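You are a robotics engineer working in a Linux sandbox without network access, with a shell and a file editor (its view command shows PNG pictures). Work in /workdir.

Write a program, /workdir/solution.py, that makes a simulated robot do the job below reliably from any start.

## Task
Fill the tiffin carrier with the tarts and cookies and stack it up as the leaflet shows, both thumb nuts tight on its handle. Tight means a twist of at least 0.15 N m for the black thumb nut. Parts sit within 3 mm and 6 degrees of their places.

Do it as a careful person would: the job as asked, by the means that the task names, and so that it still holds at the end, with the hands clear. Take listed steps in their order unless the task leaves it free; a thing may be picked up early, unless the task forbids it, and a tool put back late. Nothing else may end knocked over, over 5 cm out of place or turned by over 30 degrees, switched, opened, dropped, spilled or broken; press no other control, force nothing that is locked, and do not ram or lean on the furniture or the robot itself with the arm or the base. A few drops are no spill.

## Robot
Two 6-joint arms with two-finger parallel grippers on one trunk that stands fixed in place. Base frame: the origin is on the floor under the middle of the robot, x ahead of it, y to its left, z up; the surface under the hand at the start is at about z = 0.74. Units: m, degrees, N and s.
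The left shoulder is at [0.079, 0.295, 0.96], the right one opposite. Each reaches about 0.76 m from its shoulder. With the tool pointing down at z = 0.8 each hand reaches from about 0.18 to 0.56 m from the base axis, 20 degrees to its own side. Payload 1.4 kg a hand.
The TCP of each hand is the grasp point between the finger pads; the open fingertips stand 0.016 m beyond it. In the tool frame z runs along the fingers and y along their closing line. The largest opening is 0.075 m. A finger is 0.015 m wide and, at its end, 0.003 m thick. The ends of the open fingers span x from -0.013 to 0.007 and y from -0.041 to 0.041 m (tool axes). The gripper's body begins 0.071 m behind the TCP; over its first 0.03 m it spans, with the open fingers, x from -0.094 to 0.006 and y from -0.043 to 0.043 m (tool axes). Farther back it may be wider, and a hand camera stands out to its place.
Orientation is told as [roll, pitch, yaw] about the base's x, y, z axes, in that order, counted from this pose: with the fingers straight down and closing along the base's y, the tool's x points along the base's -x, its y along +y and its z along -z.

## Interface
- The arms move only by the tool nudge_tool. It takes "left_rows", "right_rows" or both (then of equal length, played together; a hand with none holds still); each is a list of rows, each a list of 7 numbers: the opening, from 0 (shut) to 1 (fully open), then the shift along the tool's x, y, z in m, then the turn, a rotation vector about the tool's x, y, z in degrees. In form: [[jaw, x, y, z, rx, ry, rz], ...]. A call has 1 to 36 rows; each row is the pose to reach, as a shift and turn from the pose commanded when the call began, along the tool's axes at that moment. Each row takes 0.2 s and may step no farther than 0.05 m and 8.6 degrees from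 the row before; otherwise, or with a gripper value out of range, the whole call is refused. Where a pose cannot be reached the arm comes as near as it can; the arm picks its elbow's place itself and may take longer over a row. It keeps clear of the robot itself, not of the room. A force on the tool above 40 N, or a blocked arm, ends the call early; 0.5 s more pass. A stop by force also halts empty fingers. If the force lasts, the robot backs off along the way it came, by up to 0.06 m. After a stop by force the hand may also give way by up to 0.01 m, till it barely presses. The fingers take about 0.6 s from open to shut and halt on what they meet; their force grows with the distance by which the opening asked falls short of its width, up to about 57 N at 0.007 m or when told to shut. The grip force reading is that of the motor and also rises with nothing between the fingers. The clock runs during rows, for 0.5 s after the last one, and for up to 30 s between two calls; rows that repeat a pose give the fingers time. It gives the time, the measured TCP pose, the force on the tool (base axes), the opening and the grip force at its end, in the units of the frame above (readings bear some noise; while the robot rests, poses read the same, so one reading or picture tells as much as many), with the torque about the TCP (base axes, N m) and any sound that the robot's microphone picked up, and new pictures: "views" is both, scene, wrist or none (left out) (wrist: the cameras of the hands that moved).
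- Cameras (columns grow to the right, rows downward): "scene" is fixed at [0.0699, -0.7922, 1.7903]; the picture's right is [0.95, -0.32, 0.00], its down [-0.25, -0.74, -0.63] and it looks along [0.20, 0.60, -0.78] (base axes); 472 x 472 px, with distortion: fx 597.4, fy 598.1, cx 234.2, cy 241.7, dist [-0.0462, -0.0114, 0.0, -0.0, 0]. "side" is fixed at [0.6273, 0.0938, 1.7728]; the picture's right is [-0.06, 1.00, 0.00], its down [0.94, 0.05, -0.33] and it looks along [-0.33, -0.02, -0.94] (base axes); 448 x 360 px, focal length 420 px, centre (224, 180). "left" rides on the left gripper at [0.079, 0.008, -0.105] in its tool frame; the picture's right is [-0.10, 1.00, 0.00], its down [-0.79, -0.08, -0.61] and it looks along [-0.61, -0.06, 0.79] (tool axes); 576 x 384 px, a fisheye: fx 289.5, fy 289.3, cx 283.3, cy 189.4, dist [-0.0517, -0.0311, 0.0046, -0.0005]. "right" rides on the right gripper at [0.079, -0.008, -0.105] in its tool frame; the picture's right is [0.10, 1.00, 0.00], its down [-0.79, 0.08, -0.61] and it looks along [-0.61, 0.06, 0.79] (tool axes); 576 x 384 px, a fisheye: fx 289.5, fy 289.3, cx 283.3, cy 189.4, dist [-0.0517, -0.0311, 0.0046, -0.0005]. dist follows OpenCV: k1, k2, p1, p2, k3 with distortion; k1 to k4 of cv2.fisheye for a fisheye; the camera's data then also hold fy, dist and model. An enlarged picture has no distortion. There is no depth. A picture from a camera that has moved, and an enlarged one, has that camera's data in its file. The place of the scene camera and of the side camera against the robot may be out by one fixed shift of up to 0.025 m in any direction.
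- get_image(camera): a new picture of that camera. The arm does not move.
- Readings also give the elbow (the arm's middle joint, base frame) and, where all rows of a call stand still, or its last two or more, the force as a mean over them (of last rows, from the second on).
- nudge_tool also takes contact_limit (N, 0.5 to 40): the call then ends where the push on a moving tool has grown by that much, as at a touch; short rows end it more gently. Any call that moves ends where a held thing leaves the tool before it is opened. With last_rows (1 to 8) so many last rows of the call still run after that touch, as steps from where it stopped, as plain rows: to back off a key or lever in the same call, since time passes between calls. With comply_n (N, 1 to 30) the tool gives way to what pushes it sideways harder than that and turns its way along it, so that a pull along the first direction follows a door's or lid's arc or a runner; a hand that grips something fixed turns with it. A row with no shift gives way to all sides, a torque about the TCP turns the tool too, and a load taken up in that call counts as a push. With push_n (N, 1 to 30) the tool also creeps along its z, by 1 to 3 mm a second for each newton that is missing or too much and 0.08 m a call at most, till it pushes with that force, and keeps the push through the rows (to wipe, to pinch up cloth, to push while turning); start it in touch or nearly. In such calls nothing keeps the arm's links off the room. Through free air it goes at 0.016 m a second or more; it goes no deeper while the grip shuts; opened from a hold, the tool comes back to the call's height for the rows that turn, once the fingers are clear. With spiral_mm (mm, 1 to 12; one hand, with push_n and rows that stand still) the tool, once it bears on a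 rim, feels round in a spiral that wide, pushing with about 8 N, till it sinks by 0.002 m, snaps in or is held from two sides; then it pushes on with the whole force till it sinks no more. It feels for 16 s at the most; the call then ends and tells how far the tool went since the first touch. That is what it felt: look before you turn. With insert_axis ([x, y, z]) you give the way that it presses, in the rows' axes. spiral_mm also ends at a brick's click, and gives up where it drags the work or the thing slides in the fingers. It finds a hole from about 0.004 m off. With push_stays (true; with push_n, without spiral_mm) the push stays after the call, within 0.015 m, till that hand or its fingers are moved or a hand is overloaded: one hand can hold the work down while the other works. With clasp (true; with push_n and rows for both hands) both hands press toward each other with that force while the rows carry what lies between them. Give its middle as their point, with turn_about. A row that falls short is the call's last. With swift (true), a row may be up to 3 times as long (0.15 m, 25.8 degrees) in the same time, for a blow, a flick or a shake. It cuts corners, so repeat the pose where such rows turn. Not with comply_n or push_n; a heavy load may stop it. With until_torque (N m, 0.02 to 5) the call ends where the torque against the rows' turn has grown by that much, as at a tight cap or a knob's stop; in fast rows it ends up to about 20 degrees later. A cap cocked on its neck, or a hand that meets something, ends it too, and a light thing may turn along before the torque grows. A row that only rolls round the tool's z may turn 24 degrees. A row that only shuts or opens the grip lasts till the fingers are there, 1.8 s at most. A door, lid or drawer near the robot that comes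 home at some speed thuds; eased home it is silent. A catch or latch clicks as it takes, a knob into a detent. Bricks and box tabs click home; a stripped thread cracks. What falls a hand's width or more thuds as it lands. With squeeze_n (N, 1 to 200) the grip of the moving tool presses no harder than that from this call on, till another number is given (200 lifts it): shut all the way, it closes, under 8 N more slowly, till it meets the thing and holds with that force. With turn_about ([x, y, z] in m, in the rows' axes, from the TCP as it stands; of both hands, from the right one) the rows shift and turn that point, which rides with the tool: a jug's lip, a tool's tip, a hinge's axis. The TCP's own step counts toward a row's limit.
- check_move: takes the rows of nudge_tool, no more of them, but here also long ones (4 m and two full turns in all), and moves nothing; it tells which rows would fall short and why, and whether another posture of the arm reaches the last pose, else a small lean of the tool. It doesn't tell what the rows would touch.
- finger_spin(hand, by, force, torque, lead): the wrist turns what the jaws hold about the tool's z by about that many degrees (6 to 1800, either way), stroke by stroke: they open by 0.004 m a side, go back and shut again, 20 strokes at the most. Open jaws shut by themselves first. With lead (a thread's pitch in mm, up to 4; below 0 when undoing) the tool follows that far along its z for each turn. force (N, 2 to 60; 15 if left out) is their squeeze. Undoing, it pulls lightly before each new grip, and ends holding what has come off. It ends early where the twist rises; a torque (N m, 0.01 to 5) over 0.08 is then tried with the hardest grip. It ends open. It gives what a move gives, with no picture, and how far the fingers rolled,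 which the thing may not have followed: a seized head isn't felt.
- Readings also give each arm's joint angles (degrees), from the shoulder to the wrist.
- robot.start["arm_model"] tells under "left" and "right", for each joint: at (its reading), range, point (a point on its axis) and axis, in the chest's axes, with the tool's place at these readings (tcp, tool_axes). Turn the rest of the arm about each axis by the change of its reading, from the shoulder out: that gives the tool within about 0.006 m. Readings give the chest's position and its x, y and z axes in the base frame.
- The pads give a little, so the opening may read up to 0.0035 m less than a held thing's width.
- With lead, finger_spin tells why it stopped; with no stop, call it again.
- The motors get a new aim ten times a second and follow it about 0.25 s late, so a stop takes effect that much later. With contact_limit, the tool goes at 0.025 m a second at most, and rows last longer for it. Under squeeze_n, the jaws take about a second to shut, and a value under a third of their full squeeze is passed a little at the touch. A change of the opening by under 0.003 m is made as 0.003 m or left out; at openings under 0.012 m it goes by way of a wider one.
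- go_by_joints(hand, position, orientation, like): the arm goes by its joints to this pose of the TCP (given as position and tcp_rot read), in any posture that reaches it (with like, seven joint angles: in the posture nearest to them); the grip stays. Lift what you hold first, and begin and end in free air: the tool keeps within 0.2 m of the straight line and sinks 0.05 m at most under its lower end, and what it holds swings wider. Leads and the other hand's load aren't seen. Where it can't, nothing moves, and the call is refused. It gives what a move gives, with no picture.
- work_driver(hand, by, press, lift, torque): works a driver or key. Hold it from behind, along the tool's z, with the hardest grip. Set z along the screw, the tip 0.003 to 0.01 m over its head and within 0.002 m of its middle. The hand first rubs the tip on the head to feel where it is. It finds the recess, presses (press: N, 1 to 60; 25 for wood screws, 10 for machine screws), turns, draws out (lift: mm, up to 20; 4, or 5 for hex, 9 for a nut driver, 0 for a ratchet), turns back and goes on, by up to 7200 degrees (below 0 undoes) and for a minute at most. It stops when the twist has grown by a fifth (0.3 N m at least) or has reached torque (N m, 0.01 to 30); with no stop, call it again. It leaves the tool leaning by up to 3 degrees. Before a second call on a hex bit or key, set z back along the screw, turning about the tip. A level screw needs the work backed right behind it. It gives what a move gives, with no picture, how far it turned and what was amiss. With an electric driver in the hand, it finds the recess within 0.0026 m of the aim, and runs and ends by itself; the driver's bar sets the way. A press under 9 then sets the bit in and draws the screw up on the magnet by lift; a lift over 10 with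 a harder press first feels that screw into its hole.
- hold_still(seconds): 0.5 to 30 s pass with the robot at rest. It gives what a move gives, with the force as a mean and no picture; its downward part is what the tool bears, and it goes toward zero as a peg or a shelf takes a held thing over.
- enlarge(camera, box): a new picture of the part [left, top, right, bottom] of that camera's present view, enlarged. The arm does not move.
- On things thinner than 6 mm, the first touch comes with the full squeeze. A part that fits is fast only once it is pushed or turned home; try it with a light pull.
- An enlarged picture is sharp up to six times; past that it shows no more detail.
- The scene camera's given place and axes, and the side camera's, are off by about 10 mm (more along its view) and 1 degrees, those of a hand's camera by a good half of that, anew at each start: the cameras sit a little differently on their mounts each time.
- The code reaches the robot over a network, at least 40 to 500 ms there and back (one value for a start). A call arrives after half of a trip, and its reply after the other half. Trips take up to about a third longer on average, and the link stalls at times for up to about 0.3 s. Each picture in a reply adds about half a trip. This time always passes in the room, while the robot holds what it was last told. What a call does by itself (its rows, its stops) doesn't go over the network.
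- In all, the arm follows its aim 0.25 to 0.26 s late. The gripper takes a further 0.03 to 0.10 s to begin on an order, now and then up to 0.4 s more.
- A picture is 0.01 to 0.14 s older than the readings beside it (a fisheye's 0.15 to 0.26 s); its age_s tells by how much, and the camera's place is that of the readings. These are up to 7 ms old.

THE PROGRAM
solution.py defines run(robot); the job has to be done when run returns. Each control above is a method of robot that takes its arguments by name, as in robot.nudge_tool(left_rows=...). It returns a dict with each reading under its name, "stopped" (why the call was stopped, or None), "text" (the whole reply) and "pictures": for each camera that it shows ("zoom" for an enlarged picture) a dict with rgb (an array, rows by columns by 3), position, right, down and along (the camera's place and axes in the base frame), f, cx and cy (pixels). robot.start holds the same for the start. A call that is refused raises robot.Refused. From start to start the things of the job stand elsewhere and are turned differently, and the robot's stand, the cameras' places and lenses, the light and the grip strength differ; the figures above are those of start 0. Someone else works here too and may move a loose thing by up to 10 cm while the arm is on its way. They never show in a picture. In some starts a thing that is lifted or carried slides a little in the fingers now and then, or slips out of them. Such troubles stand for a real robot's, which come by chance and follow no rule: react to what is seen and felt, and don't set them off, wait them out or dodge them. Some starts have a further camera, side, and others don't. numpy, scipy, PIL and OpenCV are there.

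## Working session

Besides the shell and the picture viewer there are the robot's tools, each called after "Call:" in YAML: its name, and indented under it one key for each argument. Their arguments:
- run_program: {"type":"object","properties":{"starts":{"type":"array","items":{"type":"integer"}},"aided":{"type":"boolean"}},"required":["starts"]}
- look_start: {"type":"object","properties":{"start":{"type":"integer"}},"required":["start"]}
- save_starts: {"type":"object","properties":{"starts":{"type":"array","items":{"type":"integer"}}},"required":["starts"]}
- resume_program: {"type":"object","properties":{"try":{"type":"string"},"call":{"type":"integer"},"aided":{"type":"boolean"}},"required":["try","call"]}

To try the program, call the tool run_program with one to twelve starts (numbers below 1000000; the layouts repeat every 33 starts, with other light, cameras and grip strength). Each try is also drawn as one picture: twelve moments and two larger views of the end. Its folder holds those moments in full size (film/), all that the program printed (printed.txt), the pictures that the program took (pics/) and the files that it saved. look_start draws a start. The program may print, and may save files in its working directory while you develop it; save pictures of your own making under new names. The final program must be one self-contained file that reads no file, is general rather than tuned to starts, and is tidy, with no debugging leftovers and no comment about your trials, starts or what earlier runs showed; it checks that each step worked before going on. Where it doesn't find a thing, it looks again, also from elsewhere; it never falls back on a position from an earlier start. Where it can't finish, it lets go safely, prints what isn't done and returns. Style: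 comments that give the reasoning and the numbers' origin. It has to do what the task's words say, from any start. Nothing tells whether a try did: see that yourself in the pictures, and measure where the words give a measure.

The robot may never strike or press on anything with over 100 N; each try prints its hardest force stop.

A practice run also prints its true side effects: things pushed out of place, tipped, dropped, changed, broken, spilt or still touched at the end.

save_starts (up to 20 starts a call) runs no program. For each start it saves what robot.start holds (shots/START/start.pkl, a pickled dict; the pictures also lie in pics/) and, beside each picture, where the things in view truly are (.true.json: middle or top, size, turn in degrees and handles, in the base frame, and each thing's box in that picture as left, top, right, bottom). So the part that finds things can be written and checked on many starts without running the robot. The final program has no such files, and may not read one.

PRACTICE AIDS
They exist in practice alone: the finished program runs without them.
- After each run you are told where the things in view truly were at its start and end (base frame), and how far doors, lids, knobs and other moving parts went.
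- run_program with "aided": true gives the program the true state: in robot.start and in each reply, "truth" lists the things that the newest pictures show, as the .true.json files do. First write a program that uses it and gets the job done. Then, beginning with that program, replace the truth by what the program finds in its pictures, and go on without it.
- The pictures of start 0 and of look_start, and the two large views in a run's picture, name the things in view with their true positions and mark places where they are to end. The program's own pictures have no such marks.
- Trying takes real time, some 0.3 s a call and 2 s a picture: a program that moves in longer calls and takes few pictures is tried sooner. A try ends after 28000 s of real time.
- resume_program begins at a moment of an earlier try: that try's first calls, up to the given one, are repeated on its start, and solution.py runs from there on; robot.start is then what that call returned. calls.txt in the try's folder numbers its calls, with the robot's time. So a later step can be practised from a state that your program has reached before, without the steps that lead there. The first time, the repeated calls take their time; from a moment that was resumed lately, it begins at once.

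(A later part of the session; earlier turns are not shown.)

Call:
run_program:
  starts: [180,166,186,198,199,203,205,209,215,220,225,230]

```text
start 180: the program ran to its end; ended at 2900 s after 1336 calls; force stops 0; side effects: none; picture: runs/056_start180/film.png
truly, at the start (base frame, m): tiffin carrier base middle [0.503, 0.059, 0.803], turned -92.0 degrees; green tiffin tier middle [0.321, 0.389, 0.755], turned -112.0 degrees; baked pineapple tart middle [0.608, -0.004, 0.751], turned 67.0 degrees; baked pineapple tart middle [0.346, -0.333, 0.751], turned 142.0 degrees; baked pineapple tart middle [0.52, -0.222, 0.759], turned -43.0 degrees; baked pineapple tart middle [0.633, -0.16, 0.751], turned -148.0 degrees; yellow tiffin tier middle [0.346, 0.209, 0.755], turned 1.0 degrees; chocolate tart middle [0.627, -0.246, 0.751], turned 128.0 degrees; chocolate tart middle [0.263, -0.176, 0.751], turned -159.0 degrees; chocolate tart middle [0.622, -0.084, 0.751], turned 137.0 degrees; chocolate tart middle [0.259, 0.018, 0.751], turned -96.0 degrees; pink tiffin tier middle [0.498, 0.354, 0.755], turned 2.0 degrees; cashew cookie middle [0.31, 0.016, 0.751], turned 21.0 degrees; cashew cookie middle [0.438, -0.219, 0.759], turned 9.0 degrees; cashew cookie middle [0.385, -0.122, 0.759], turned 118.0 degrees; cashew cookie middle [0.564, -0.094, 0.751], turned -171.0 degrees
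truly, at the end (base frame, m): tiffin carrier base middle [0.415, 0.047, 0.803], turned -83.0 degrees; green tiffin tier middle [0.415, 0.047, 0.763], turned -83.0 degrees; baked pineapple tart middle [0.438, 0.028, 0.763], turned 57.0 degrees; baked pineapple tart middle [0.434, 0.072, 0.763], turned -152.0 degrees; baked pineapple tart middle [0.395, 0.023, 0.763], turned 38.0 degrees; baked pineapple tart middle [0.392, 0.067, 0.763], turned -50.0 degrees; yellow tiffin tier middle [0.415, 0.047, 0.793], turned 97.0 degrees; chocolate tart middle [0.392, 0.066, 0.793], turned 122.0 degrees; chocolate tart middle [0.435, 0.072, 0.793], turned -169.0 degrees; chocolate tart middle [0.396, 0.022, 0.793], turned -111.0 degrees; pink tiffin tier middle [0.414, 0.047, 0.823], turned -83.0 degrees; cashew cookie middle [0.389, 0.066, 0.822], turned 42.0 degrees; blue tiffin lid middle [0.414, 0.047, 0.852], turned -83.0 degrees; tiffin handle middle [0.414, 0.047, 0.875], turned -83.0 degrees; black thumb nut middle [0.422, -0.019, 0.861], turned 161.0 degrees; black thumb nut middle [0.407, 0.113, 0.861], turned 26.0 degrees
1336 The carrier is filled and stacked, and both nuts are tight.

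start 166: the program ran to its end; ended at 3833 s after 1944 calls; force stops 0; side effects: none; picture: runs/056_start166/film.png
truly, at the start (base frame, m): tiffin carrier base middle [0.414, 0.1, 0.803], turned -95.0 degrees; green tiffin tier middle [0.261, 0.447, 0.755], turned 89.0 degrees; baked pineapple tart middle [0.625, -0.089, 0.751], turned 69.0 degrees; baked pineapple tart middle [0.548, 0.031, 0.751], turned 16.0 degrees; baked pineapple tart middle [0.539, -0.036, 0.751], turned -165.0 degrees; baked pineapple tart middle [0.454, -0.167, 0.759], turned 131.0 degrees; yellow tiffin tier middle [0.304, 0.275, 0.755], turned 6.0 degrees; chocolate tart middle [0.199, -0.117, 0.751], turned 159.0 degrees; chocolate tart middle [0.348, -0.245, 0.751], turned -47.0 degrees; chocolate tart middle [0.347, -0.036, 0.759], turned -97.0 degrees; chocolate tart middle [0.557, -0.178, 0.751], turned 80.0 degrees; pink tiffin tier middle [0.498, 0.415, 0.755], turned -2.0 degrees; cashew cookie middle [0.341, -0.159, 0.759], turned -115.0 degrees; cashew cookie middle [0.445, -0.017, 0.759], turned 178.0 degrees; cashew cookie middle [0.23, -0.247, 0.751], turned -28.0 degrees; cashew cookie middle [0.275, -0.132, 0.759], turned -56.0 degrees
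truly, at the end (base frame, m): tiffin carrier base middle [0.423, 0.093, 0.803], turned -92.0 degrees; green tiffin tier middle [0.423, 0.092, 0.763], turned 88.0 degrees; baked pineapple tart middle [0.446, 0.114, 0.763], turned 126.0 degrees; baked pineapple tart middle [0.443, 0.07, 0.763], turned -6.0 degrees; baked pineapple tart middle [0.403, 0.115, 0.763], turned -47.0 degrees; baked pineapple tart middle [0.399, 0.07, 0.763], turned -154.0 degrees; yellow tiffin tier middle [0.423, 0.093, 0.793], turned 88.0 degrees; chocolate tart middle [0.402, 0.116, 0.793], turned 143.0 degrees; chocolate tart middle [0.446, 0.114, 0.793], turned 14.0 degrees; chocolate tart middle [0.444, 0.071, 0.793], turned -114.0 degrees; chocolate tart middle [0.401, 0.071, 0.793], turned 106.0 degrees; pink tiffin tier middle [0.423, 0.092, 0.823], turned -92.0 degrees; cashew cookie middle [0.403, 0.115, 0.822], turned -103.0 degrees; cashew cookie middle [0.401, 0.071, 0.822], turned -34.0 degrees; cashew cookie middle [0.445, 0.113, 0.822], turned 107.0 degrees; cashew cookie middle [0.444, 0.071, 0.822], turned -44.0 degrees
276 Setback with the four pineapple pastries: the pineapple slipped in the fingers.
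398 Setback with the yellow tier: the yellow slipped in the fingers.
1169 Setback with the handle: the handle would not go onto the rods.
1460 Setback with putting on the nuts: the left hand fell short of its goal.
1944 The carrier is filled and stacked, and both nuts are tight.

start 186: the program ran to its end; ended at 3000 s after 1543 calls; force stops 0; side effects: none; picture: runs/056_start186/film.png
truly, at the start (base frame, m): tiffin carrier base middle [0.526, 0.065, 0.803], turned -91.0 degrees; green tiffin tier middle [0.316, 0.345, 0.755], turned -3.0 degrees; baked pineapple tart middle [0.334, -0.333, 0.751], turned -158.0 degrees; baked pineapple tart middle [0.593, -0.11, 0.751], turned 174.0 degrees; baked pineapple tart middle [0.624, 0.071, 0.751], turned -115.0 degrees; baked pineapple tart middle [0.455, 0.204, 0.751], turned -137.0 degrees; yellow tiffin tier middle [0.302, 0.207, 0.755], turned -2.0 degrees; chocolate tart middle [0.265, -0.303, 0.751], turned 15.0 degrees; chocolate tart middle [0.269, -0.068, 0.751], turned 98.0 degrees; chocolate tart middle [0.447, -0.244, 0.759], turned -31.0 degrees; chocolate tart middle [0.521, -0.206, 0.759], turned 136.0 degrees; pink tiffin tier middle [0.528, 0.363, 0.755], turned -2.0 degrees; cashew cookie middle [0.239, 0.081, 0.751], turned 106.0 degrees; cashew cookie middle [0.314, 0.005, 0.751], turned 1.0 degrees; cashew cookie middle [0.318, 0.089, 0.751], turned -134.0 degrees; cashew cookie middle [0.259, -0.161, 0.751], turned -105.0 degrees
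truly, at the end (base frame, m): tiffin carrier base middle [0.459, 0.029, 0.803], turned -104.0 degrees; green tiffin tier middle [0.459, 0.028, 0.763], turned -104.0 degrees; baked pineapple tart middle [0.485, 0.044, 0.763], turned -43.0 degrees; baked pineapple tart middle [0.431, 0.012, 0.763], turned -138.0 degrees; yellow tiffin tier middle [0.458, 0.029, 0.793], turned -104.0 degrees; chocolate tart middle [0.443, 0.056, 0.793], turned 114.0 degrees; chocolate tart middle [0.473, 0.001, 0.793], turned -152.0 degrees; pink tiffin tier middle [0.459, 0.028, 0.823], turned -104.0 degrees; cashew cookie middle [0.484, 0.044, 0.822], turned 45.0 degrees; cashew cookie middle [0.443, 0.054, 0.822], turned 1.0 degrees; cashew cookie middle [0.431, 0.013, 0.822], turned -169.0 degrees; cashew cookie middle [0.475, 0.001, 0.822], turned -88.0 degrees; blue tiffin lid middle [0.459, 0.028, 0.852], turned -104.0 degrees; tiffin handle middle [0.459, 0.028, 0.875], turned 76.0 degrees; black thumb nut middle [0.475, 0.093, 0.861], turned -172.0 degrees; black thumb nut middle [0.442, -0.035, 0.861], turned -13.0 degrees
1543 The carrier is filled and stacked, and both nuts are tight.

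start 198: the program ran to its end; ended at 3171 s after 1424 calls; force stops 0; side effects: tiffin cashew3 broken; picture: runs/056_start198/film.png
truly, at the start (base frame, m): tiffin carrier base middle [0.44, 0.05, 0.803], turned -90.0 degrees; green tiffin tier middle [0.304, 0.433, 0.755], turned 18.0 degrees; baked pineapple tart middle [0.394, -0.184, 0.759], turned 106.0 degrees; baked pineapple tart middle [0.228, -0.188, 0.751], turned -98.0 degrees; baked pineapple tart middle [0.243, 0.108, 0.751], turned -37.0 degrees; baked pineapple tart middle [0.553, -0.034, 0.751], turned 155.0 degrees; yellow tiffin tier middle [0.262, 0.234, 0.755], turned -75.0 degrees; chocolate tart middle [0.506, -0.097, 0.754], turned -96.0 degrees; chocolate tart middle [0.554, 0.081, 0.751], turned -48.0 degrees; chocolate tart middle [0.627, -0.234, 0.751], turned 127.0 degrees; chocolate tart middle [0.33, -0.331, 0.751], turned -125.0 degrees; pink tiffin tier middle [0.497, 0.372, 0.755], turned 0.0 degrees; cashew cookie middle [0.253, -0.009, 0.751], turned 142.0 degrees; cashew cookie middle [0.51, -0.17, 0.751], turned 29.0 degrees; cashew cookie middle [0.276, -0.278, 0.751], turned 82.0 degrees; cashew cookie middle [0.27, -0.337, 0.751], turned -170.0 degrees
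truly, at the end (base frame, m): tiffin carrier base middle [0.445, 0.055, 0.803], turned -85.0 degrees; green tiffin tier middle [0.445, 0.055, 0.763], turned -86.0 degrees; baked pineapple tart middle [0.424, 0.029, 0.763], turned 140.0 degrees; baked pineapple tart middle [0.421, 0.075, 0.763], turned -154.0 degrees; baked pineapple tart middle [0.468, 0.033, 0.763], turned 11.0 degrees; baked pineapple tart middle [0.465, 0.078, 0.763], turned 174.0 degrees; yellow tiffin tier middle [0.445, 0.055, 0.793], turned 94.0 degrees; chocolate tart middle [0.469, 0.034, 0.793], turned -12.0 degrees; chocolate tart middle [0.421, 0.076, 0.793], turned -14.0 degrees; chocolate tart middle [0.426, 0.031, 0.793], turned 132.0 degrees; chocolate tart middle [0.467, 0.08, 0.793], turned -60.0 degrees; pink tiffin tier middle [0.444, 0.055, 0.823], turned -85.0 degrees; cashew cookie middle [0.468, 0.035, 0.822], turned 178.0 degrees; cashew cookie middle [0.426, 0.031, 0.822], turned 62.0 degrees; cashew cookie middle [0.466, 0.078, 0.822], turned 71.0 degrees; cashew cookie middle [0.42, 0.075, 0.822], turned 147.0 degrees
261 Setback with the yellow tier: the left hand fell short of its goal.
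1424 The carrier is filled and stacked, and both nuts are tight.

start 199: the program ran to its end; ended at 3028 s after 1425 calls; force stops 0; side effects: tiffin pineapple2 broken; picture: runs/056_start199/film.png
truly, at the start (base frame, m): tiffin carrier base middle [0.414, 0.1, 0.803], turned -95.0 degrees; green tiffin tier middle [0.261, 0.447, 0.755], turned 89.0 degrees; baked pineapple tart middle [0.625, -0.089, 0.751], turned 69.0 degrees; baked pineapple tart middle [0.548, 0.031, 0.751], turned 16.0 degrees; baked pineapple tart middle [0.539, -0.036, 0.751], turned -165.0 degrees; baked pineapple tart middle [0.454, -0.167, 0.759], turned 131.0 degrees; yellow tiffin tier middle [0.304, 0.275, 0.755], turned 6.0 degrees; chocolate tart middle [0.199, -0.117, 0.751], turned 159.0 degrees; chocolate tart middle [0.348, -0.245, 0.751], turned -47.0 degrees; chocolate tart middle [0.347, -0.036, 0.759], turned -97.0 degrees; chocolate tart middle [0.557, -0.178, 0.751], turned 80.0 degrees; pink tiffin tier middle [0.498, 0.415, 0.755], turned -2.0 degrees; cashew cookie middle [0.341, -0.159, 0.759], turned -115.0 degrees; cashew cookie middle [0.445, -0.017, 0.759], turned 178.0 degrees; cashew cookie middle [0.23, -0.247, 0.751], turned -28.0 degrees; cashew cookie middle [0.275, -0.132, 0.759], turned -56.0 degrees
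truly, at the end (base frame, m): tiffin carrier base middle [0.42, 0.098, 0.803], turned -94.0 degrees; green tiffin tier middle [0.42, 0.098, 0.763], turned 85.0 degrees; baked pineapple tart middle [0.4, 0.121, 0.763], turned 152.0 degrees; baked pineapple tart middle [0.441, 0.075, 0.763], turned -5.0 degrees; baked pineapple tart middle [0.444, 0.117, 0.763], turned -156.0 degrees; baked pineapple tart middle [0.395, 0.076, 0.763], turned -158.0 degrees; yellow tiffin tier middle [0.42, 0.098, 0.793], turned 85.0 degrees; chocolate tart middle [0.4, 0.121, 0.793], turned 155.0 degrees; chocolate tart middle [0.443, 0.117, 0.793], turned 9.0 degrees; chocolate tart middle [0.44, 0.074, 0.793], turned -103.0 degrees; chocolate tart middle [0.396, 0.077, 0.793], turned 108.0 degrees; pink tiffin tier middle [0.42, 0.097, 0.823], turned -94.0 degrees; cashew cookie middle [0.444, 0.118, 0.822], turned -15.0 degrees; cashew cookie middle [0.401, 0.121, 0.822], turned 131.0 degrees; cashew cookie middle [0.396, 0.077, 0.822], turned 85.0 degrees; cashew cookie middle [0.441, 0.074, 0.822], turned -17.0 degrees
645 Setback with the four cashew pastries: the cashew slipped in the fingers.
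948 Setback with putting on the nuts: the left hand fell short of its goal.
1008 Setback with putting on the nuts: the left hand fell short of its goal.
1011 Setback with putting on the nuts: the left hand fell short of its goal.
1012 Setback with putting on the nuts: the left hand was stopped on its way: stopped in row 1 (left hand): the arm was blocked (forearm on something outside); the commanded pose is now the measured one.
1425 The carrier is filled and stacked, and both nuts are tight.

start 203: the program ran to its end; ended at 3633 s after 1464 calls; force stops 0; side effects: none; picture: runs/056_start203/film.png
truly, at the start (base frame, m): tiffin carrier base middle [0.487, 0.109, 0.803], turned -5.0 degrees; green tiffin tier middle [0.326, 0.447, 0.755], turned -16.0 degrees; baked pineapple tart middle [0.332, 0.077, 0.751], turned -40.0 degrees; baked pineapple tart middle [0.593, -0.095, 0.751], turned 42.0 degrees; baked pineapple tart middle [0.25, -0.019, 0.751], turned -24.0 degrees; baked pineapple tart middle [0.313, 0.125, 0.751], turned -72.0 degrees; yellow tiffin tier middle [0.326, 0.299, 0.755], turned 0.0 degrees; chocolate tart middle [0.291, -0.107, 0.755], turned -39.0 degrees; chocolate tart middle [0.529, 0.212, 0.751], turned 21.0 degrees; chocolate tart middle [0.586, 0.212, 0.751], turned 160.0 degrees; chocolate tart middle [0.326, -0.053, 0.759], turned -130.0 degrees; pink tiffin tier middle [0.628, 0.478, 0.755], turned 76.0 degrees; cashew cookie middle [0.269, 0.074, 0.751], turned 176.0 degrees; cashew cookie middle [0.637, 0.026, 0.751], turned 118.0 degrees; cashew cookie middle [0.4, -0.154, 0.755], turned -85.0 degrees; cashew cookie middle [0.445, -0.044, 0.759], turned -137.0 degrees
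truly, at the end (base frame, m): tiffin carrier base middle [0.411, 0.14, 0.803], turned 89.0 degrees; green tiffin tier middle [0.411, 0.14, 0.763], turned -92.0 degrees; baked pineapple tart middle [0.387, 0.162, 0.763], turned 27.0 degrees; baked pineapple tart middle [0.388, 0.117, 0.763], turned 57.0 degrees; baked pineapple tart middle [0.433, 0.118, 0.763], turned 18.0 degrees; baked pineapple tart middle [0.434, 0.16, 0.763], turned 2.0 degrees; yellow tiffin tier middle [0.411, 0.139, 0.793], turned -91.0 degrees; chocolate tart middle [0.389, 0.117, 0.793], turned -98.0 degrees; chocolate tart middle [0.433, 0.118, 0.793], turned 9.0 degrees; chocolate tart middle [0.389, 0.162, 0.793], turned 125.0 degrees; pink tiffin tier middle [0.411, 0.139, 0.823], turned 88.0 degrees; cashew cookie middle [0.39, 0.162, 0.822], turned 159.0 degrees; cashew cookie middle [0.432, 0.118, 0.822], turned 85.0 degrees; cashew cookie middle [0.433, 0.159, 0.822], turned 34.0 degrees; cashew cookie middle [0.389, 0.118, 0.822], turned 133.0 degrees; blue tiffin lid middle [0.411, 0.14, 0.852], turned -92.0 degrees
1464 The carrier is filled and stacked, and both nuts are tight.

start 205: the program ran to its end; ended at 3207 s after 1395 calls; force stops 0; side effects: none; picture: runs/056_start205/film.png
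truly, at the start (base frame, m): tiffin carrier base middle [0.44, 0.06, 0.803], turned -82.0 degrees; green tiffin tier middle [0.282, 0.414, 0.755], turned 165.0 degrees; baked pineapple tart middle [0.57, -0.091, 0.751], turned -86.0 degrees; baked pineapple tart middle [0.4, -0.236, 0.759], turned 155.0 degrees; baked pineapple tart middle [0.3, -0.296, 0.751], turned 126.0 degrees; baked pineapple tart middle [0.538, -0.194, 0.751], turned -49.0 degrees; yellow tiffin tier middle [0.3, 0.25, 0.755], turned -93.0 degrees; chocolate tart middle [0.446, -0.047, 0.754], turned 179.0 degrees; chocolate tart middle [0.273, 0.082, 0.751], turned -103.0 degrees; chocolate tart middle [0.286, 0.002, 0.751], turned 65.0 degrees; chocolate tart middle [0.549, 0.102, 0.751], turned 90.0 degrees; pink tiffin tier middle [0.512, 0.38, 0.755], turned -41.0 degrees; cashew cookie middle [0.279, -0.154, 0.759], turned 9.0 degrees; cashew cookie middle [0.476, -0.143, 0.759], turned -155.0 degrees; cashew cookie middle [0.225, -0.291, 0.751], turned -87.0 degrees; cashew cookie middle [0.211, -0.103, 0.751], turned -120.0 degrees
truly, at the end (base frame, m): tiffin carrier base middle [0.441, 0.062, 0.803], turned -82.0 degrees; green tiffin tier middle [0.44, 0.062, 0.763], turned 98.0 degrees; baked pineapple tart middle [0.465, 0.042, 0.763], turned -73.0 degrees; baked pineapple tart middle [0.421, 0.036, 0.763], turned -138.0 degrees; baked pineapple tart middle [0.413, 0.08, 0.763], turned -123.0 degrees; baked pineapple tart middle [0.458, 0.086, 0.763], turned -12.0 degrees; yellow tiffin tier middle [0.441, 0.062, 0.793], turned -82.0 degrees; chocolate tart middle [0.458, 0.087, 0.793], turned -94.0 degrees; chocolate tart middle [0.422, 0.037, 0.793], turned 39.0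 degrees; chocolate tart middle [0.416, 0.08, 0.793], turned 125.0 degrees; pink tiffin tier middle [0.441, 0.062, 0.823], turned -82.0 degrees; cashew cookie middle [0.465, 0.043, 0.822], turned 32.0 degrees; cashew cookie middle [0.458, 0.088, 0.822], turned -103.0 degrees; cashew cookie middle [0.421, 0.037, 0.822], turned 40.0 degrees; blue tiffin lid middle [0.44, 0.063, 0.852], turned -81.0 degrees; tiffin handle middle [0.441, 0.062, 0.875], turned 99.0 degrees
1395 The carrier is filled and stacked, and both nuts are tight.

start 209: the program ran to its end; ended at 2832 s after 1365 calls; force stops 0; side effects: none; picture: runs/056_start209/film.png
truly, at the start (base frame, m): tiffin carrier base middle [0.44, -0.05, 0.803], turned -90.0 degrees; green tiffin tier middle [0.281, 0.258, 0.755], turned -169.0 degrees; baked pineapple tart middle [0.559, -0.194, 0.751], turned -159.0 degrees; baked pineapple tart middle [0.215, -0.115, 0.751], turned 94.0 degrees; baked pineapple tart middle [0.365, -0.405, 0.751], turned -75.0 degrees; baked pineapple tart middle [0.566, -0.074, 0.751], turned -14.0 degrees; yellow tiffin tier middle [0.305, 0.114, 0.755], turned -4.0 degrees; chocolate tart middle [0.386, -0.185, 0.759], turned 69.0 degrees; chocolate tart middle [0.5, -0.17, 0.755], turned 72.0 degrees; chocolate tart middle [0.324, -0.122, 0.751], turned 28.0 degrees; chocolate tart middle [0.55, -0.263, 0.751], turned -96.0 degrees; pink tiffin tier middle [0.479, 0.262, 0.755], turned -5.0 degrees; cashew cookie middle [0.22, -0.198, 0.751], turned 121.0 degrees; cashew cookie middle [0.202, -0.282, 0.751], turned -113.0 degrees; cashew cookie middle [0.243, -0.399, 0.751], turned 89.0 degrees; cashew cookie middle [0.298, -0.396, 0.751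], turned 81.0 degrees
truly, at the end (base frame, m): tiffin carrier base middle [0.443, -0.047, 0.803], turned -86.0 degrees; green tiffin tier middle [0.443, -0.047, 0.763], turned -86.0 degrees; baked pineapple tart middle [0.464, -0.024, 0.763], turned -126.0 degrees; baked pineapple tart middle [0.422, -0.071, 0.763], turned 94.0 degrees; baked pineapple tart middle [0.42, -0.026, 0.763], turned 154.0 degrees; baked pineapple tart middle [0.466, -0.068, 0.763], turned -86.0 degrees; yellow tiffin tier middle [0.443, -0.047, 0.793], turned -86.0 degrees; chocolate tart middle [0.463, -0.024, 0.793], turned 119.0 degrees; chocolate tart middle [0.42, -0.027, 0.793], turned 29.0 degrees; chocolate tart middle [0.465, -0.067, 0.793], turned -162.0 degrees; chocolate tart middle [0.421, -0.07, 0.793], turned -61.0 degrees; pink tiffin tier middle [0.442, -0.048, 0.823], turned -86.0 degrees; cashew cookie middle [0.422, -0.072, 0.822], turned -143.0 degrees; cashew cookie middle [0.419, -0.027, 0.822], turned 146.0 degrees; cashew cookie middle [0.466, -0.068, 0.822], turned 123.0 degrees; cashew cookie middle [0.463, -0.024, 0.822], turned 173.0 degrees
1365 The carrier is filled and stacked, and both nuts are tight.

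start 215: the program ran to its end; ended at 5255 s after 2361 calls; force stops 0; side effects: tiffin pineapple1 broken; picture: runs/056_start215/film.png
truly, at the start (base frame, m): tiffin carrier base middle [0.537, -0.046, 0.803], turned -91.0 degrees; green tiffin tier middle [0.422, 0.25, 0.755], turned 9.0 degrees; baked pineapple tart middle [0.705, -0.087, 0.751], turned 130.0 degrees; baked pineapple tart middle [0.566, -0.358, 0.754], turned -141.0 degrees; baked pineapple tart middle [0.294, -0.367, 0.751], turned 69.0 degrees; baked pineapple tart middle [0.36, -0.086, 0.751], turned 83.0 degrees; yellow tiffin tier middle [0.403, 0.11, 0.755], turned 0.0 degrees; chocolate tart middle [0.31, -0.107, 0.751], turned -8.0 degrees; chocolate tart middle [0.471, -0.396, 0.751], turned 120.0 degrees; chocolate tart middle [0.542, -0.175, 0.759], turned 126.0 degrees; chocolate tart middle [0.42, -0.337, 0.759], turned 64.0 degrees; pink tiffin tier middle [0.737, 0.18, 0.755], turned -74.0 degrees; cashew cookie middle [0.311, -0.164, 0.751], turned 46.0 degrees; cashew cookie middle [0.479, -0.158, 0.756], turned 111.0 degrees; cashew cookie middle [0.699, -0.184, 0.751], turned 61.0 degrees; cashew cookie middle [0.368, -0.138, 0.751], turned 126.0 degrees
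truly, at the end (base frame, m): tiffin carrier base middle [0.467, -0.012, 0.803], turned -108.0 degrees; green tiffin tier middle [0.466, -0.013, 0.763], turned 72.0 degrees; baked pineapple tart middle [0.495, 0.001, 0.763], turned 137.0 degrees; baked pineapple tart middle [0.435, -0.026, 0.763], turned 31.0 degrees; baked pineapple tart middle [0.452, 0.015, 0.763], turned -94.0 degrees; baked pineapple tart middle [0.48, -0.041, 0.763], turned 109.0 degrees; yellow tiffin tier middle [0.466, -0.013, 0.793], turned 72.0 degrees; chocolate tart middle [0.44, -0.026, 0.793], turned -29.0 degrees; chocolate tart middle [0.452, 0.014, 0.793], turned 103.0 degrees; chocolate tart middle [0.48, -0.039, 0.793], turned -144.0 degrees; chocolate tart middle [0.494, 0.001, 0.793], turned 73.0 degrees; pink tiffin tier middle [0.466, -0.012, 0.823], turned -108.0 degrees; cashew cookie middle [0.479, -0.04, 0.822], turned -20.0 degrees; cashew cookie middle [0.439, -0.025, 0.822], turned 68.0 degrees; cashew cookie middle [0.493, 0.002, 0.822], turned 65.0 degrees; blue tiffin lid middle [0.466, -0.012, 0.852], turned 72.0 degrees
440 Setback with the four pineapple pastries: the pineapple is no longer in the hand.
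512 Setback with the four pineapple pastries: the pineapple is no longer in the hand.
1380 Setback with the pink tier: the pink would not go onto the rods.
2361 The carrier is filled and stacked, and both nuts are tight.

start 220: the program ran to its end; ended at 2985 s after 1460 calls; force stops 0; side effects: none; picture: runs/056_start220/film.png
truly, at the start (base frame, m): tiffin carrier base middle [0.466, 0.011, 0.803], turned -96.0 degrees; green tiffin tier middle [0.298, 0.311, 0.755], turned -114.0 degrees; baked pineapple tart middle [0.543, -0.225, 0.751], turned -156.0 degrees; baked pineapple tart middle [0.327, -0.366, 0.751], turned 23.0 degrees; baked pineapple tart middle [0.362, -0.063, 0.751], turned 76.0 degrees; baked pineapple tart middle [0.429, -0.19, 0.759], turned -1.0 degrees; yellow tiffin tier middle [0.295, 0.15, 0.755], turned 0.0 degrees; chocolate tart middle [0.199, -0.236, 0.751], turned 19.0 degrees; chocolate tart middle [0.221, -0.147, 0.751], turned 22.0 degrees; chocolate tart middle [0.336, -0.214, 0.759], turned 102.0 degrees; chocolate tart middle [0.274, -0.353, 0.751], turned 15.0 degrees; pink tiffin tier middle [0.502, 0.309, 0.755], turned 90.0 degrees; cashew cookie middle [0.251, 0.048, 0.751], turned -141.0 degrees; cashew cookie middle [0.564, -0.164, 0.751], turned 2.0 degrees; cashew cookie middle [0.355, -0.144, 0.759], turned -136.0 degrees; cashew cookie middle [0.234, -0.265, 0.754], turned -89.0 degrees
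truly, at the end (base frame, m): tiffin carrier base middle [0.466, 0.01, 0.803], turned -98.0 degrees; green tiffin tier middle [0.465, 0.009, 0.763], turned -98.0 degrees; baked pineapple tart middle [0.446, 0.034, 0.763], turned -125.0 degrees; baked pineapple tart middle [0.484, -0.015, 0.763], turned 95.0 degrees; baked pineapple tart middle [0.439, -0.009, 0.763], turned 65.0 degrees; yellow tiffin tier middle [0.465, 0.01, 0.793], turned -98.0 degrees; chocolate tart middle [0.484, -0.017, 0.793], turned 130.0 degrees; chocolate tart middle [0.49, 0.028, 0.793], turned -44.0 degrees; chocolate tart middle [0.446, 0.035, 0.793], turned 134.0 degrees; chocolate tart middle [0.439, -0.009, 0.793], turned 119.0 degrees; pink tiffin tier middle [0.465, 0.01, 0.823], turned 82.0 degrees; cashew cookie middle [0.484, -0.015, 0.822], turned -121.0 degrees; cashew cookie middle [0.489, 0.03, 0.822], turned 23.0 degrees; cashew cookie middle [0.441, -0.009, 0.822], turned -115.0 degrees; cashew cookie middle [0.447, 0.036, 0.822], turned 31.0 degrees; blue tiffin lid middle [0.465, 0.01, 0.852], turned -98.0 degrees
370 Setback with the four chocolate pastries: the chocolate is not at its place.
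1460 The carrier is filled and stacked, and both nuts are tight.

start 225: the program ran to its end; ended at 3172 s after 1327 calls; force stops 0; side effects: none; picture: runs/056_start225/film.png
truly, at the start (base frame, m): tiffin carrier base middle [0.531, 0.139, 0.803], turned -95.0 degrees; green tiffin tier middle [0.393, 0.451, 0.755], turned -4.0 degrees; baked pineapple tart middle [0.36, -0.06, 0.759], turned 87.0 degrees; baked pineapple tart middle [0.504, 0.008, 0.759], turned 130.0 degrees; baked pineapple tart middle [0.332, 0.1, 0.751], turned 119.0 degrees; baked pineapple tart middle [0.457, -0.057, 0.759], turned 144.0 degrees; yellow tiffin tier middle [0.367, 0.298, 0.755], turned 3.0 degrees; chocolate tart middle [0.316, 0.026, 0.751], turned 42.0 degrees; chocolate tart middle [0.308, -0.166, 0.751], turned 87.0 degrees; chocolate tart middle [0.644, 0.215, 0.751], turned 108.0 degrees; chocolate tart middle [0.695, 0.149, 0.751], turned -119.0 degrees; pink tiffin tier middle [0.648, 0.518, 0.755], turned 180.0 degrees; cashew cookie middle [0.442, -0.222, 0.751], turned -69.0 degrees; cashew cookie middle [0.632, 0.009, 0.751], turned -81.0 degrees; cashew cookie middle [0.705, 0.013, 0.751], turned 17.0 degrees; cashew cookie middle [0.322, -0.229, 0.751], turned -124.0 degrees
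truly, at the end (base frame, m): tiffin carrier base middle [0.414, 0.124, 0.803], turned -96.0 degrees; green tiffin tier middle [0.414, 0.124, 0.763], turned -95.0 degrees; baked pineapple tart middle [0.393, 0.149, 0.763], turned 126.0 degrees; baked pineapple tart middle [0.39, 0.103, 0.763], turned -56.0 degrees; baked pineapple tart middle [0.434, 0.1, 0.763], turned 70.0 degrees; baked pineapple tart middle [0.438, 0.144, 0.763], turned -148.0 degrees; yellow tiffin tier middle [0.414, 0.124, 0.793], turned 85.0 degrees; chocolate tart middle [0.394, 0.147, 0.793], turned 51.0 degrees; chocolate tart middle [0.438, 0.144, 0.793], turned -173.0 degrees; chocolate tart middle [0.435, 0.099, 0.793], turned 26.0 degrees; chocolate tart middle [0.391, 0.104, 0.793], turned 171.0 degrees; pink tiffin tier middle [0.413, 0.124, 0.823], turned 84.0 degrees; cashew cookie middle [0.437, 0.144, 0.823], turned 19.0 degrees; cashew cookie middle [0.713, 0.018, 0.751], turned 16.0 degrees; cashew cookie middle [0.433, 0.099, 0.823], turned -71.0 degrees; blue tiffin lid middle [0.572, 0.324, 0.754], turned 12.0 degrees
56 Setback with setting the base ready: something lies where the handle was to go.
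872 Setback with the four cashew pastries: the fingers did not close on the cashew.
949 Setback with the four cashew pastries: the fingers did not close on the cashew.
1033 Setback with the four cashew pastries: no hand can bring the cashew to its place.
1095 Setback with the four cashew pastries: the left hand fell short of its goal.
1150 Setback with the four cashew pastries: no hand can bring the cashew to its place.
1205 Setback with the four cashew pastries: no hand can bring the cashew to its place.
1268 Setback with the four cashew pastries: the cashew is not at its place.
1326 Setback with the four cashew pastries: no hand can bring the cashew to its place.
1327 Not done: the four cashew pastries, the lid, the handle, putting on the nuts, tightening the nuts.

start 230: the program ran to its end; ended at 3355 s after 1322 calls; force stops 0; side effects: none; picture: runs/056_start230/film.png
truly, at the start (base frame, m): tiffin carrier base middle [0.462, -0.057, 0.803], turned -8.0 degrees; green tiffin tier middle [0.283, 0.338, 0.755], turned -180.0 degrees; baked pineapple tart middle [0.242, 0.011, 0.751], turned 106.0 degrees; baked pineapple tart middle [0.363, -0.316, 0.759], turned -4.0 degrees; baked pineapple tart middle [0.57, -0.158, 0.751], turned -101.0 degrees; baked pineapple tart middle [0.269, -0.097, 0.751], turned -142.0 degrees; yellow tiffin tier middle [0.287, 0.164, 0.755], turned -138.0 degrees; chocolate tart middle [0.508, -0.223, 0.751], turned 134.0 degrees; chocolate tart middle [0.217, -0.34, 0.751], turned -10.0 degrees; chocolate tart middle [0.185, -0.059, 0.751], turned -159.0 degrees; chocolate tart middle [0.328, -0.245, 0.759], turned -29.0 degrees; pink tiffin tier middle [0.552, 0.281, 0.755], turned -19.0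 degrees; cashew cookie middle [0.439, -0.325, 0.759], turned -104.0 degrees; cashew cookie middle [0.194, -0.18, 0.751], turned 39.0 degrees; cashew cookie middle [0.274, -0.39, 0.751], turned 122.0 degrees; cashew cookie middle [0.516, -0.295, 0.751], turned 40.0 degrees
truly, at the end (base frame, m): tiffin carrier base middle [0.426, -0.009, 0.803], turned -71.0 degrees; green tiffin tier middle [0.427, -0.009, 0.763], turned 109.0 degrees; baked pineapple tart middle [0.411, -0.036, 0.763], turned 66.0 degrees; baked pineapple tart middle [0.398, 0.005, 0.763], turned -76.0 degrees; baked pineapple tart middle [0.44, 0.019, 0.763], turned -53.0 degrees; baked pineapple tart middle [0.453, -0.025, 0.763], turned -95.0 degrees; yellow tiffin tier middle [0.427, -0.009, 0.793], turned -71.0 degrees; chocolate tart middle [0.439, 0.019, 0.793], turned -175.0 degrees; chocolate tart middle [0.412, -0.037, 0.793], turned 141.0 degrees; chocolate tart middle [0.454, -0.023, 0.793], turned -130.0 degrees; chocolate tart middle [0.398, 0.005, 0.793], turned -57.0 degrees; pink tiffin tier middle [0.427, -0.009, 0.823], turned -71.0 degrees; cashew cookie middle [0.413, -0.036, 0.822], turned -27.0 degrees; cashew cookie middle [0.398, 0.004, 0.822], turned -16.0 degrees; cashew cookie middle [0.454, -0.024, 0.822], turned 156.0 degrees; cashew cookie middle [0.44, 0.018, 0.822], turned 102.0 degrees
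313 Setback with the yellow tier: the yellow is not at its place.
1322 The carrier is filled and stacked, and both nuts are tight.
```

```bash
cd /workdir; ls runs/056_start198 | grep -v -E "^(o_|e_|ck_)"; ls /tmp/*.py | wc -l
```

```text
calls.log
calls.txt
film
film.png
log.txt
pics
printed.txt
solution.py
48
```

```bash
cd /workdir; cat src/d_arm.py | sed -n '/^class Arm/,$p'; cat dev/hook0.py
```

```text
class Arm:
    """One arm with its gripper and its camera. Its poses are true ones, as far as it is calibrated."""

    def __init__(self, robot, side):
        self.robot, self.side = robot, side
        self.kin = Kinematics(robot.start["arm_model"][side], np.array(robot.start["chest position"]))
        self.load = self.held = None  # the part in the hand, and its pose in the tool frame
        self.grasp = self.origin = None  # how it was taken, and from where
        self.looks = 0  # how often it has been seen there
        self.take(robot.start)
        self.opening = OPEN
        self.lead = np.zeros(6)  # how far each joint's aim is ahead of the joint
        self.snags = []  # postures that it could not get to, or could not see from
        self.lens = View(robot.start["pictures"][side], np.eye(4))
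        self.mount = self.told_mount = inv(self.read) @ reported_camera(robot.start["pictures"][side])
        self.set_errors(np.zeros(9))

    def set_errors(self, errors):
        """Six errors of the joints' readings, and the error of the tool's place in the start posture."""
        self.errors = errors
        self.offset = shift(*(errors[6:] + pos(self.kin.home) - pos(self.kin.forward(self.kin.at + errors[:6]))))

    def find_mount(self, pictures):
        """The camera sits up to a centimetre off its told place; the fingers' outline in its pictures tells how."""
        sides = [FINGER_CORNERS * [1, s, 1] + [0, s * self.width / 2, 0] for s in SIDES]
        lines = [line(corners[a], corners[b]) for corners in sides for a, b in FINGER_EDGES]
        outline = tuple(np.concatenate(part) for part in zip(*lines))
        seen = [(View(picture, self.told_mount), outline) for picture in pictures]
        eye, still = pos(self.told_mount), np.eye(4)
        steps = steps_around(seen[0][0], TIP, 15 * MM, 15 * MM, MM)
        spread = np.array([5 * MM] * 3 + [0.35] * 3)
        tries = [refine(shift(*d[:3]), seen, still, spread, eye, (2, 2, 1.4, 1, 1, 0.7, 0.7))
                 for d, _ in search(still, seen, eye, steps, 0.7 * MM)]
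        self.mount = inv(max(tries, key=lambda t: t[1])[0]) @ self.told_mount

    def take(self, reply):
        self.read = shift(*reply[self.side + "_position"]) @ TOOL_DOWN
        self.read[:3, :3] = Rotation.from_euler("xyz", reply[self.side + "_tcp_rot"], degrees=True).as_matrix() @ self.read[:3, :3]
        self.width = reply[self.side + "_grip_width"]
        self.reply = reply
        self.take_angles(self.kin.solve(self.read))

    def take_angles(self, angles):
        self.angles = angles
        if self.load:
            self.load.T = self.T @ self.held

    def pose_at(self, angles):
        return self.offset @ self.kin.forward(angles + self.errors[:6])

    def angles_for(self, T):
        return self.kin.solve(inv(self.offset) @ T) - self.errors[:6]

    @property
    def T(self):
        return self.pose_at(self.angles)

    def spare(self, T):
        """Degrees that each joint has to spare at T (one pose or many); those of a nearly straight elbow count for less."""
        angles = self.angles_for(T)
        return np.minimum((angles - self.kin.limits[:, 0]) * [1, 1, 0.6, 1, 1, 1], self.kin.limits[:, 1] - angles)

    def margin(self, T):
        return self.spare(T).min(-1)

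    def within_reach(self, T, margin=8.0):
        """T, moved to or from the waist as far as shoulder and elbow need for this margin, and turned as far as the wrist does."""
        out = unit((pos(T) - self.kin.waist) * [1, 1, 0])
        poses = np.array([shift(*out * d) @ T for d in sorted(span(0.15, 0.005), key=abs)])
        angles = self.angles_for(poses[np.minimum(self.spare(poses)[:, 1:3].min(1), margin).argmax()])
        return self.pose_at(np.clip(angles, *(self.kin.limits + [margin, -margin]).T))

    def call(self, name, **arguments):
        reply = getattr(self.robot, name)(**arguments)
        self.take(reply)
        return reply

    def play(self, steps, **options):
        """Play rows, given as poses relative to the tool; tells whether they ran to their end."""
        rows = [[self.opening / OPEN, *pos(S), *Rotation.from_matrix(S[:3, :3]).as_rotvec(degrees=True)] for S in steps]
        reply = self.call("nudge_tool", **{self.side + "_rows": np.round(rows, 6).tolist()}, **options)
        if self.load and "left the tool" in (reply["stopped"] or ""):
            raise Lost("the %s slipped in the fingers" % self.load.name)
        return not reply["stopped"]

    def follow(self, path, pace=0.03, rest=1, shake=False, **options):
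        """Go through the poses at up to pace (m) a row, setting out and arriving gently.

        Rows are reckoned from the measured pose, so whatever the soft joints fell short by is made up.
        """
        path = [self.T, *path]
        gaps = [gap(a, b) for a, b in zip(path, path[1:])]
        rows = np.cumsum([0] + [max(norm(d[:3]) / pace, norm(d[3:]) / 7, 1e-6) for d in gaps])
        count = math.ceil(rows[-1] + min(2.4, 2 * rows[-1]))
        strides = [min(1, 0.3 * (k + 1), 0.3 * (count - k)) for k in range(count)]
        angles = self.angles
        push = np.clip(abs(self.angles_for(path[-1]) - angles) / FRICTION - 1, 0, 1)  # small moves would overshoot
        aims = [self.kin.forward(angles + self.lead)]
        for at in np.cumsum(strides) / sum(strides) * rows[-1]:
            i = min(np.searchsorted(rows, at) - 1, len(gaps) - 1)
            before, angles = angles, self.angles_for(nudged(path[i], gaps[i] * (at - rows[i]) / (rows[i + 1] - rows[i])))
            # A joint that turns back stays put until its aim has crossed the band of its friction.
            self.lead = np.clip(self.lead + push * (angles - before), -FRICTION, FRICTION)
            aims.append(self.kin.forward(angles + self.lead))
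        if shake:
            aims += [self.kin.forward(angles + sway) for sway in SHAKE]
        aims += aims[-1:] * rest
        done = all(self.play([inv(aims[i]) @ T for T in aims[i + 1:i + 37]], **options) for i in range(0, len(aims) - 1, 36))
        self.lead = np.zeros(6) if shake else np.clip(self.lead + angles - self.angles, -FRICTION, FRICTION)
        return done

    def settle(self, T, within=0.5 * MM, tries=4):
        """Close the last millimetres to T, which friction and sag leave."""
        for _ in range(tries):
            d = gap(self.T @ shift(*TIP), T @ shift(*TIP))
            if norm(d[:3]) < within and norm(d[3:]) < 0.5:
                break
            self.follow([T], rest=0, shake=True)
            self.confirm(T, 9 * MM)

    def confirm(self, T, within):
        """Make sure that the hand has got to T; going on against what stopped it would only press harder."""
        if norm(pos(self.T) - pos(T)) > within:
            self.snags.append(self.angles_for(T))
            raise Failed("the %s hand fell short of its goal" % self.side)

    def play_poses(self, start, poses, **options):
        """Move the aim as from start through the poses; unlike follow, this keeps up any push that is on."""
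        aims = [self.kin.forward(angles) for angles in self.angles_for(np.array([start, *poses]))]
        return self.play([inv(aims[0]) @ T for T in aims[1:]], **options)

    def press(self, depth):
        """Lower the aim by depth, so that the hand bears on what it meets; a depth below 0 takes that back."""
        self.play_poses(self.T, [raised(self.T, -depth * k / 4) for k in range(1, 5)])

    def grip(self, opening, **options):
        self.opening = opening
        self.play([np.eye(4)] * 3, **options)

    def holds(self):
        """Whether the part keeps the shut fingers apart; they give, and so does a pastry."""
        return 0.4 * self.grasp.width < self.width < self.grasp.width + 3 * MM

    def picture(self):
        return self.robot.get_image(camera=self.side)["pictures"][self.side]

    def look(self, around):
        """A view from this hand's camera, enlarged to the points around.

        A picture is older than the readings beside it, so it is taken again if the arm was still creeping.
        """
        self.lens.T = self.T @ self.mount
        u = np.clip(self.lens.project(around), 0, self.lens.size - 1)
        middle, half = (u.min(0) + u.max(0)) / 2, max(np.ptp(u, axis=0).max() / 2, 40)
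        box = np.r_[np.maximum(middle - half, 0), np.minimum(middle + half, self.lens.size)].astype(int).tolist()
        for _ in range(4):
            before, view = pos(self.T), self.view_of(self.robot.enlarge(camera=self.side, box=box)["pictures"]["zoom"], self.width)
            self.take_angles(view.angles)
            if norm(pos(self.T) - before) < 0.6 * MM:
                break
        return view

    def view_of(self, picture, opening):
        angles = self.kin.solve(reported_camera(picture) @ inv(self.told_mount))
        T = self.pose_at(angles)
        view = View(picture, T @ self.mount)
        view.arm, view.angles = self, angles
        for piece in Gripper.at(opening).seen:
            view.block(apply(T, piece))
        return view


# ---- development only ----
import pickle, time
np.set_printoptions(suppress=True, linewidth=200, precision=2)
CALLS = open('calls.log', 'w') if 'STARTS' not in globals() and 'Fake' not in globals() and 'src' not in globals() else None
class Spy:
    def __init__(s, robot, start=None, n=0):
        s.robot = robot; s.start = start or robot.start; s.Refused = robot.Refused; s.n = n
    def __getattr__(s, name):
        if name.startswith('__') or name == 'robot': raise AttributeError(name)
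        def f(**kw):
            r = getattr(s.robot, name)(**kw); s.n += 1; s.last = r
            if name == 'nudge_tool':
                for q in ('left', 'right'):
                    if q + '_rows' in kw: CALLS.write('%d %s rows %d pos %s rot %s F %s w %.1f gf %.1f %s\n' % (s.n, q, len(kw[q + '_rows']), r[q + '_position'], r[q + '_tcp_rot'], r[q + '_ft_force'], r[q + '_grip_width'] * 1000, r[q + '_grip_force'], {k: v for k, v in kw.items() if 'rows' not in k} or '')); CALLS.flush()
            odd = [l for l in r['text'].split('\n') if l and not l.startswith(('t:', 'left_', 'right_', 'chest ', 'left joints allow', 'right joints allow', 'stops so far'))]
            if odd and name not in ('enlarge', 'get_image'): print('  [%d %s] %s' % (s.n, name, ' | '.join(odd)[:400]))
            return r
        return f
SHOTS = []
def overlay(view, things, name, others=True):
    im = view.rgb.copy()
    im[view.blocked > 0] = im[view.blocked > 0] * 0.7 + np.array([0, 0, 60])
    for k, t in enumerate(things):
        X = apply(t.T, t.outline(view, [o for o in things if o is not t and others], spacing=4)[0])
        for a in view.project(X): cv2.circle(im, tuple(np.round(a * 16).astype(int)), 13, [(0, 255, 0), (255, 0, 255), (0, 255, 255)][k % 3], -1, cv2.LINE_AA, 4)
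    cv2.putText(im, name, (4, 14), 0, 0.5, (255, 0, 0), 1, cv2.LINE_AA)
    cv2.imwrite('o_%s.jpg' % name, im[..., ::-1], [1, 92])
    return im
def d6(A, B):
    d = gap(A, B); return np.r_[d[:3] * 1000, d[3:]]
def p6(T): return np.r_[pos(T) * 1000, Rotation.from_matrix(T[:3, :3]).as_euler('xyz', degrees=True)]
def state(a, tag=''):
    r = a.reply; print(tag, 'n', a.robot.n, 'T', p6(a.T @ TOOL_DOWN), 'F', r[a.side + '_ft_force'], 'Tq', r[a.side + '_ft_torque'], 'w', a.width, r[a.side + '_grip_force'])
```

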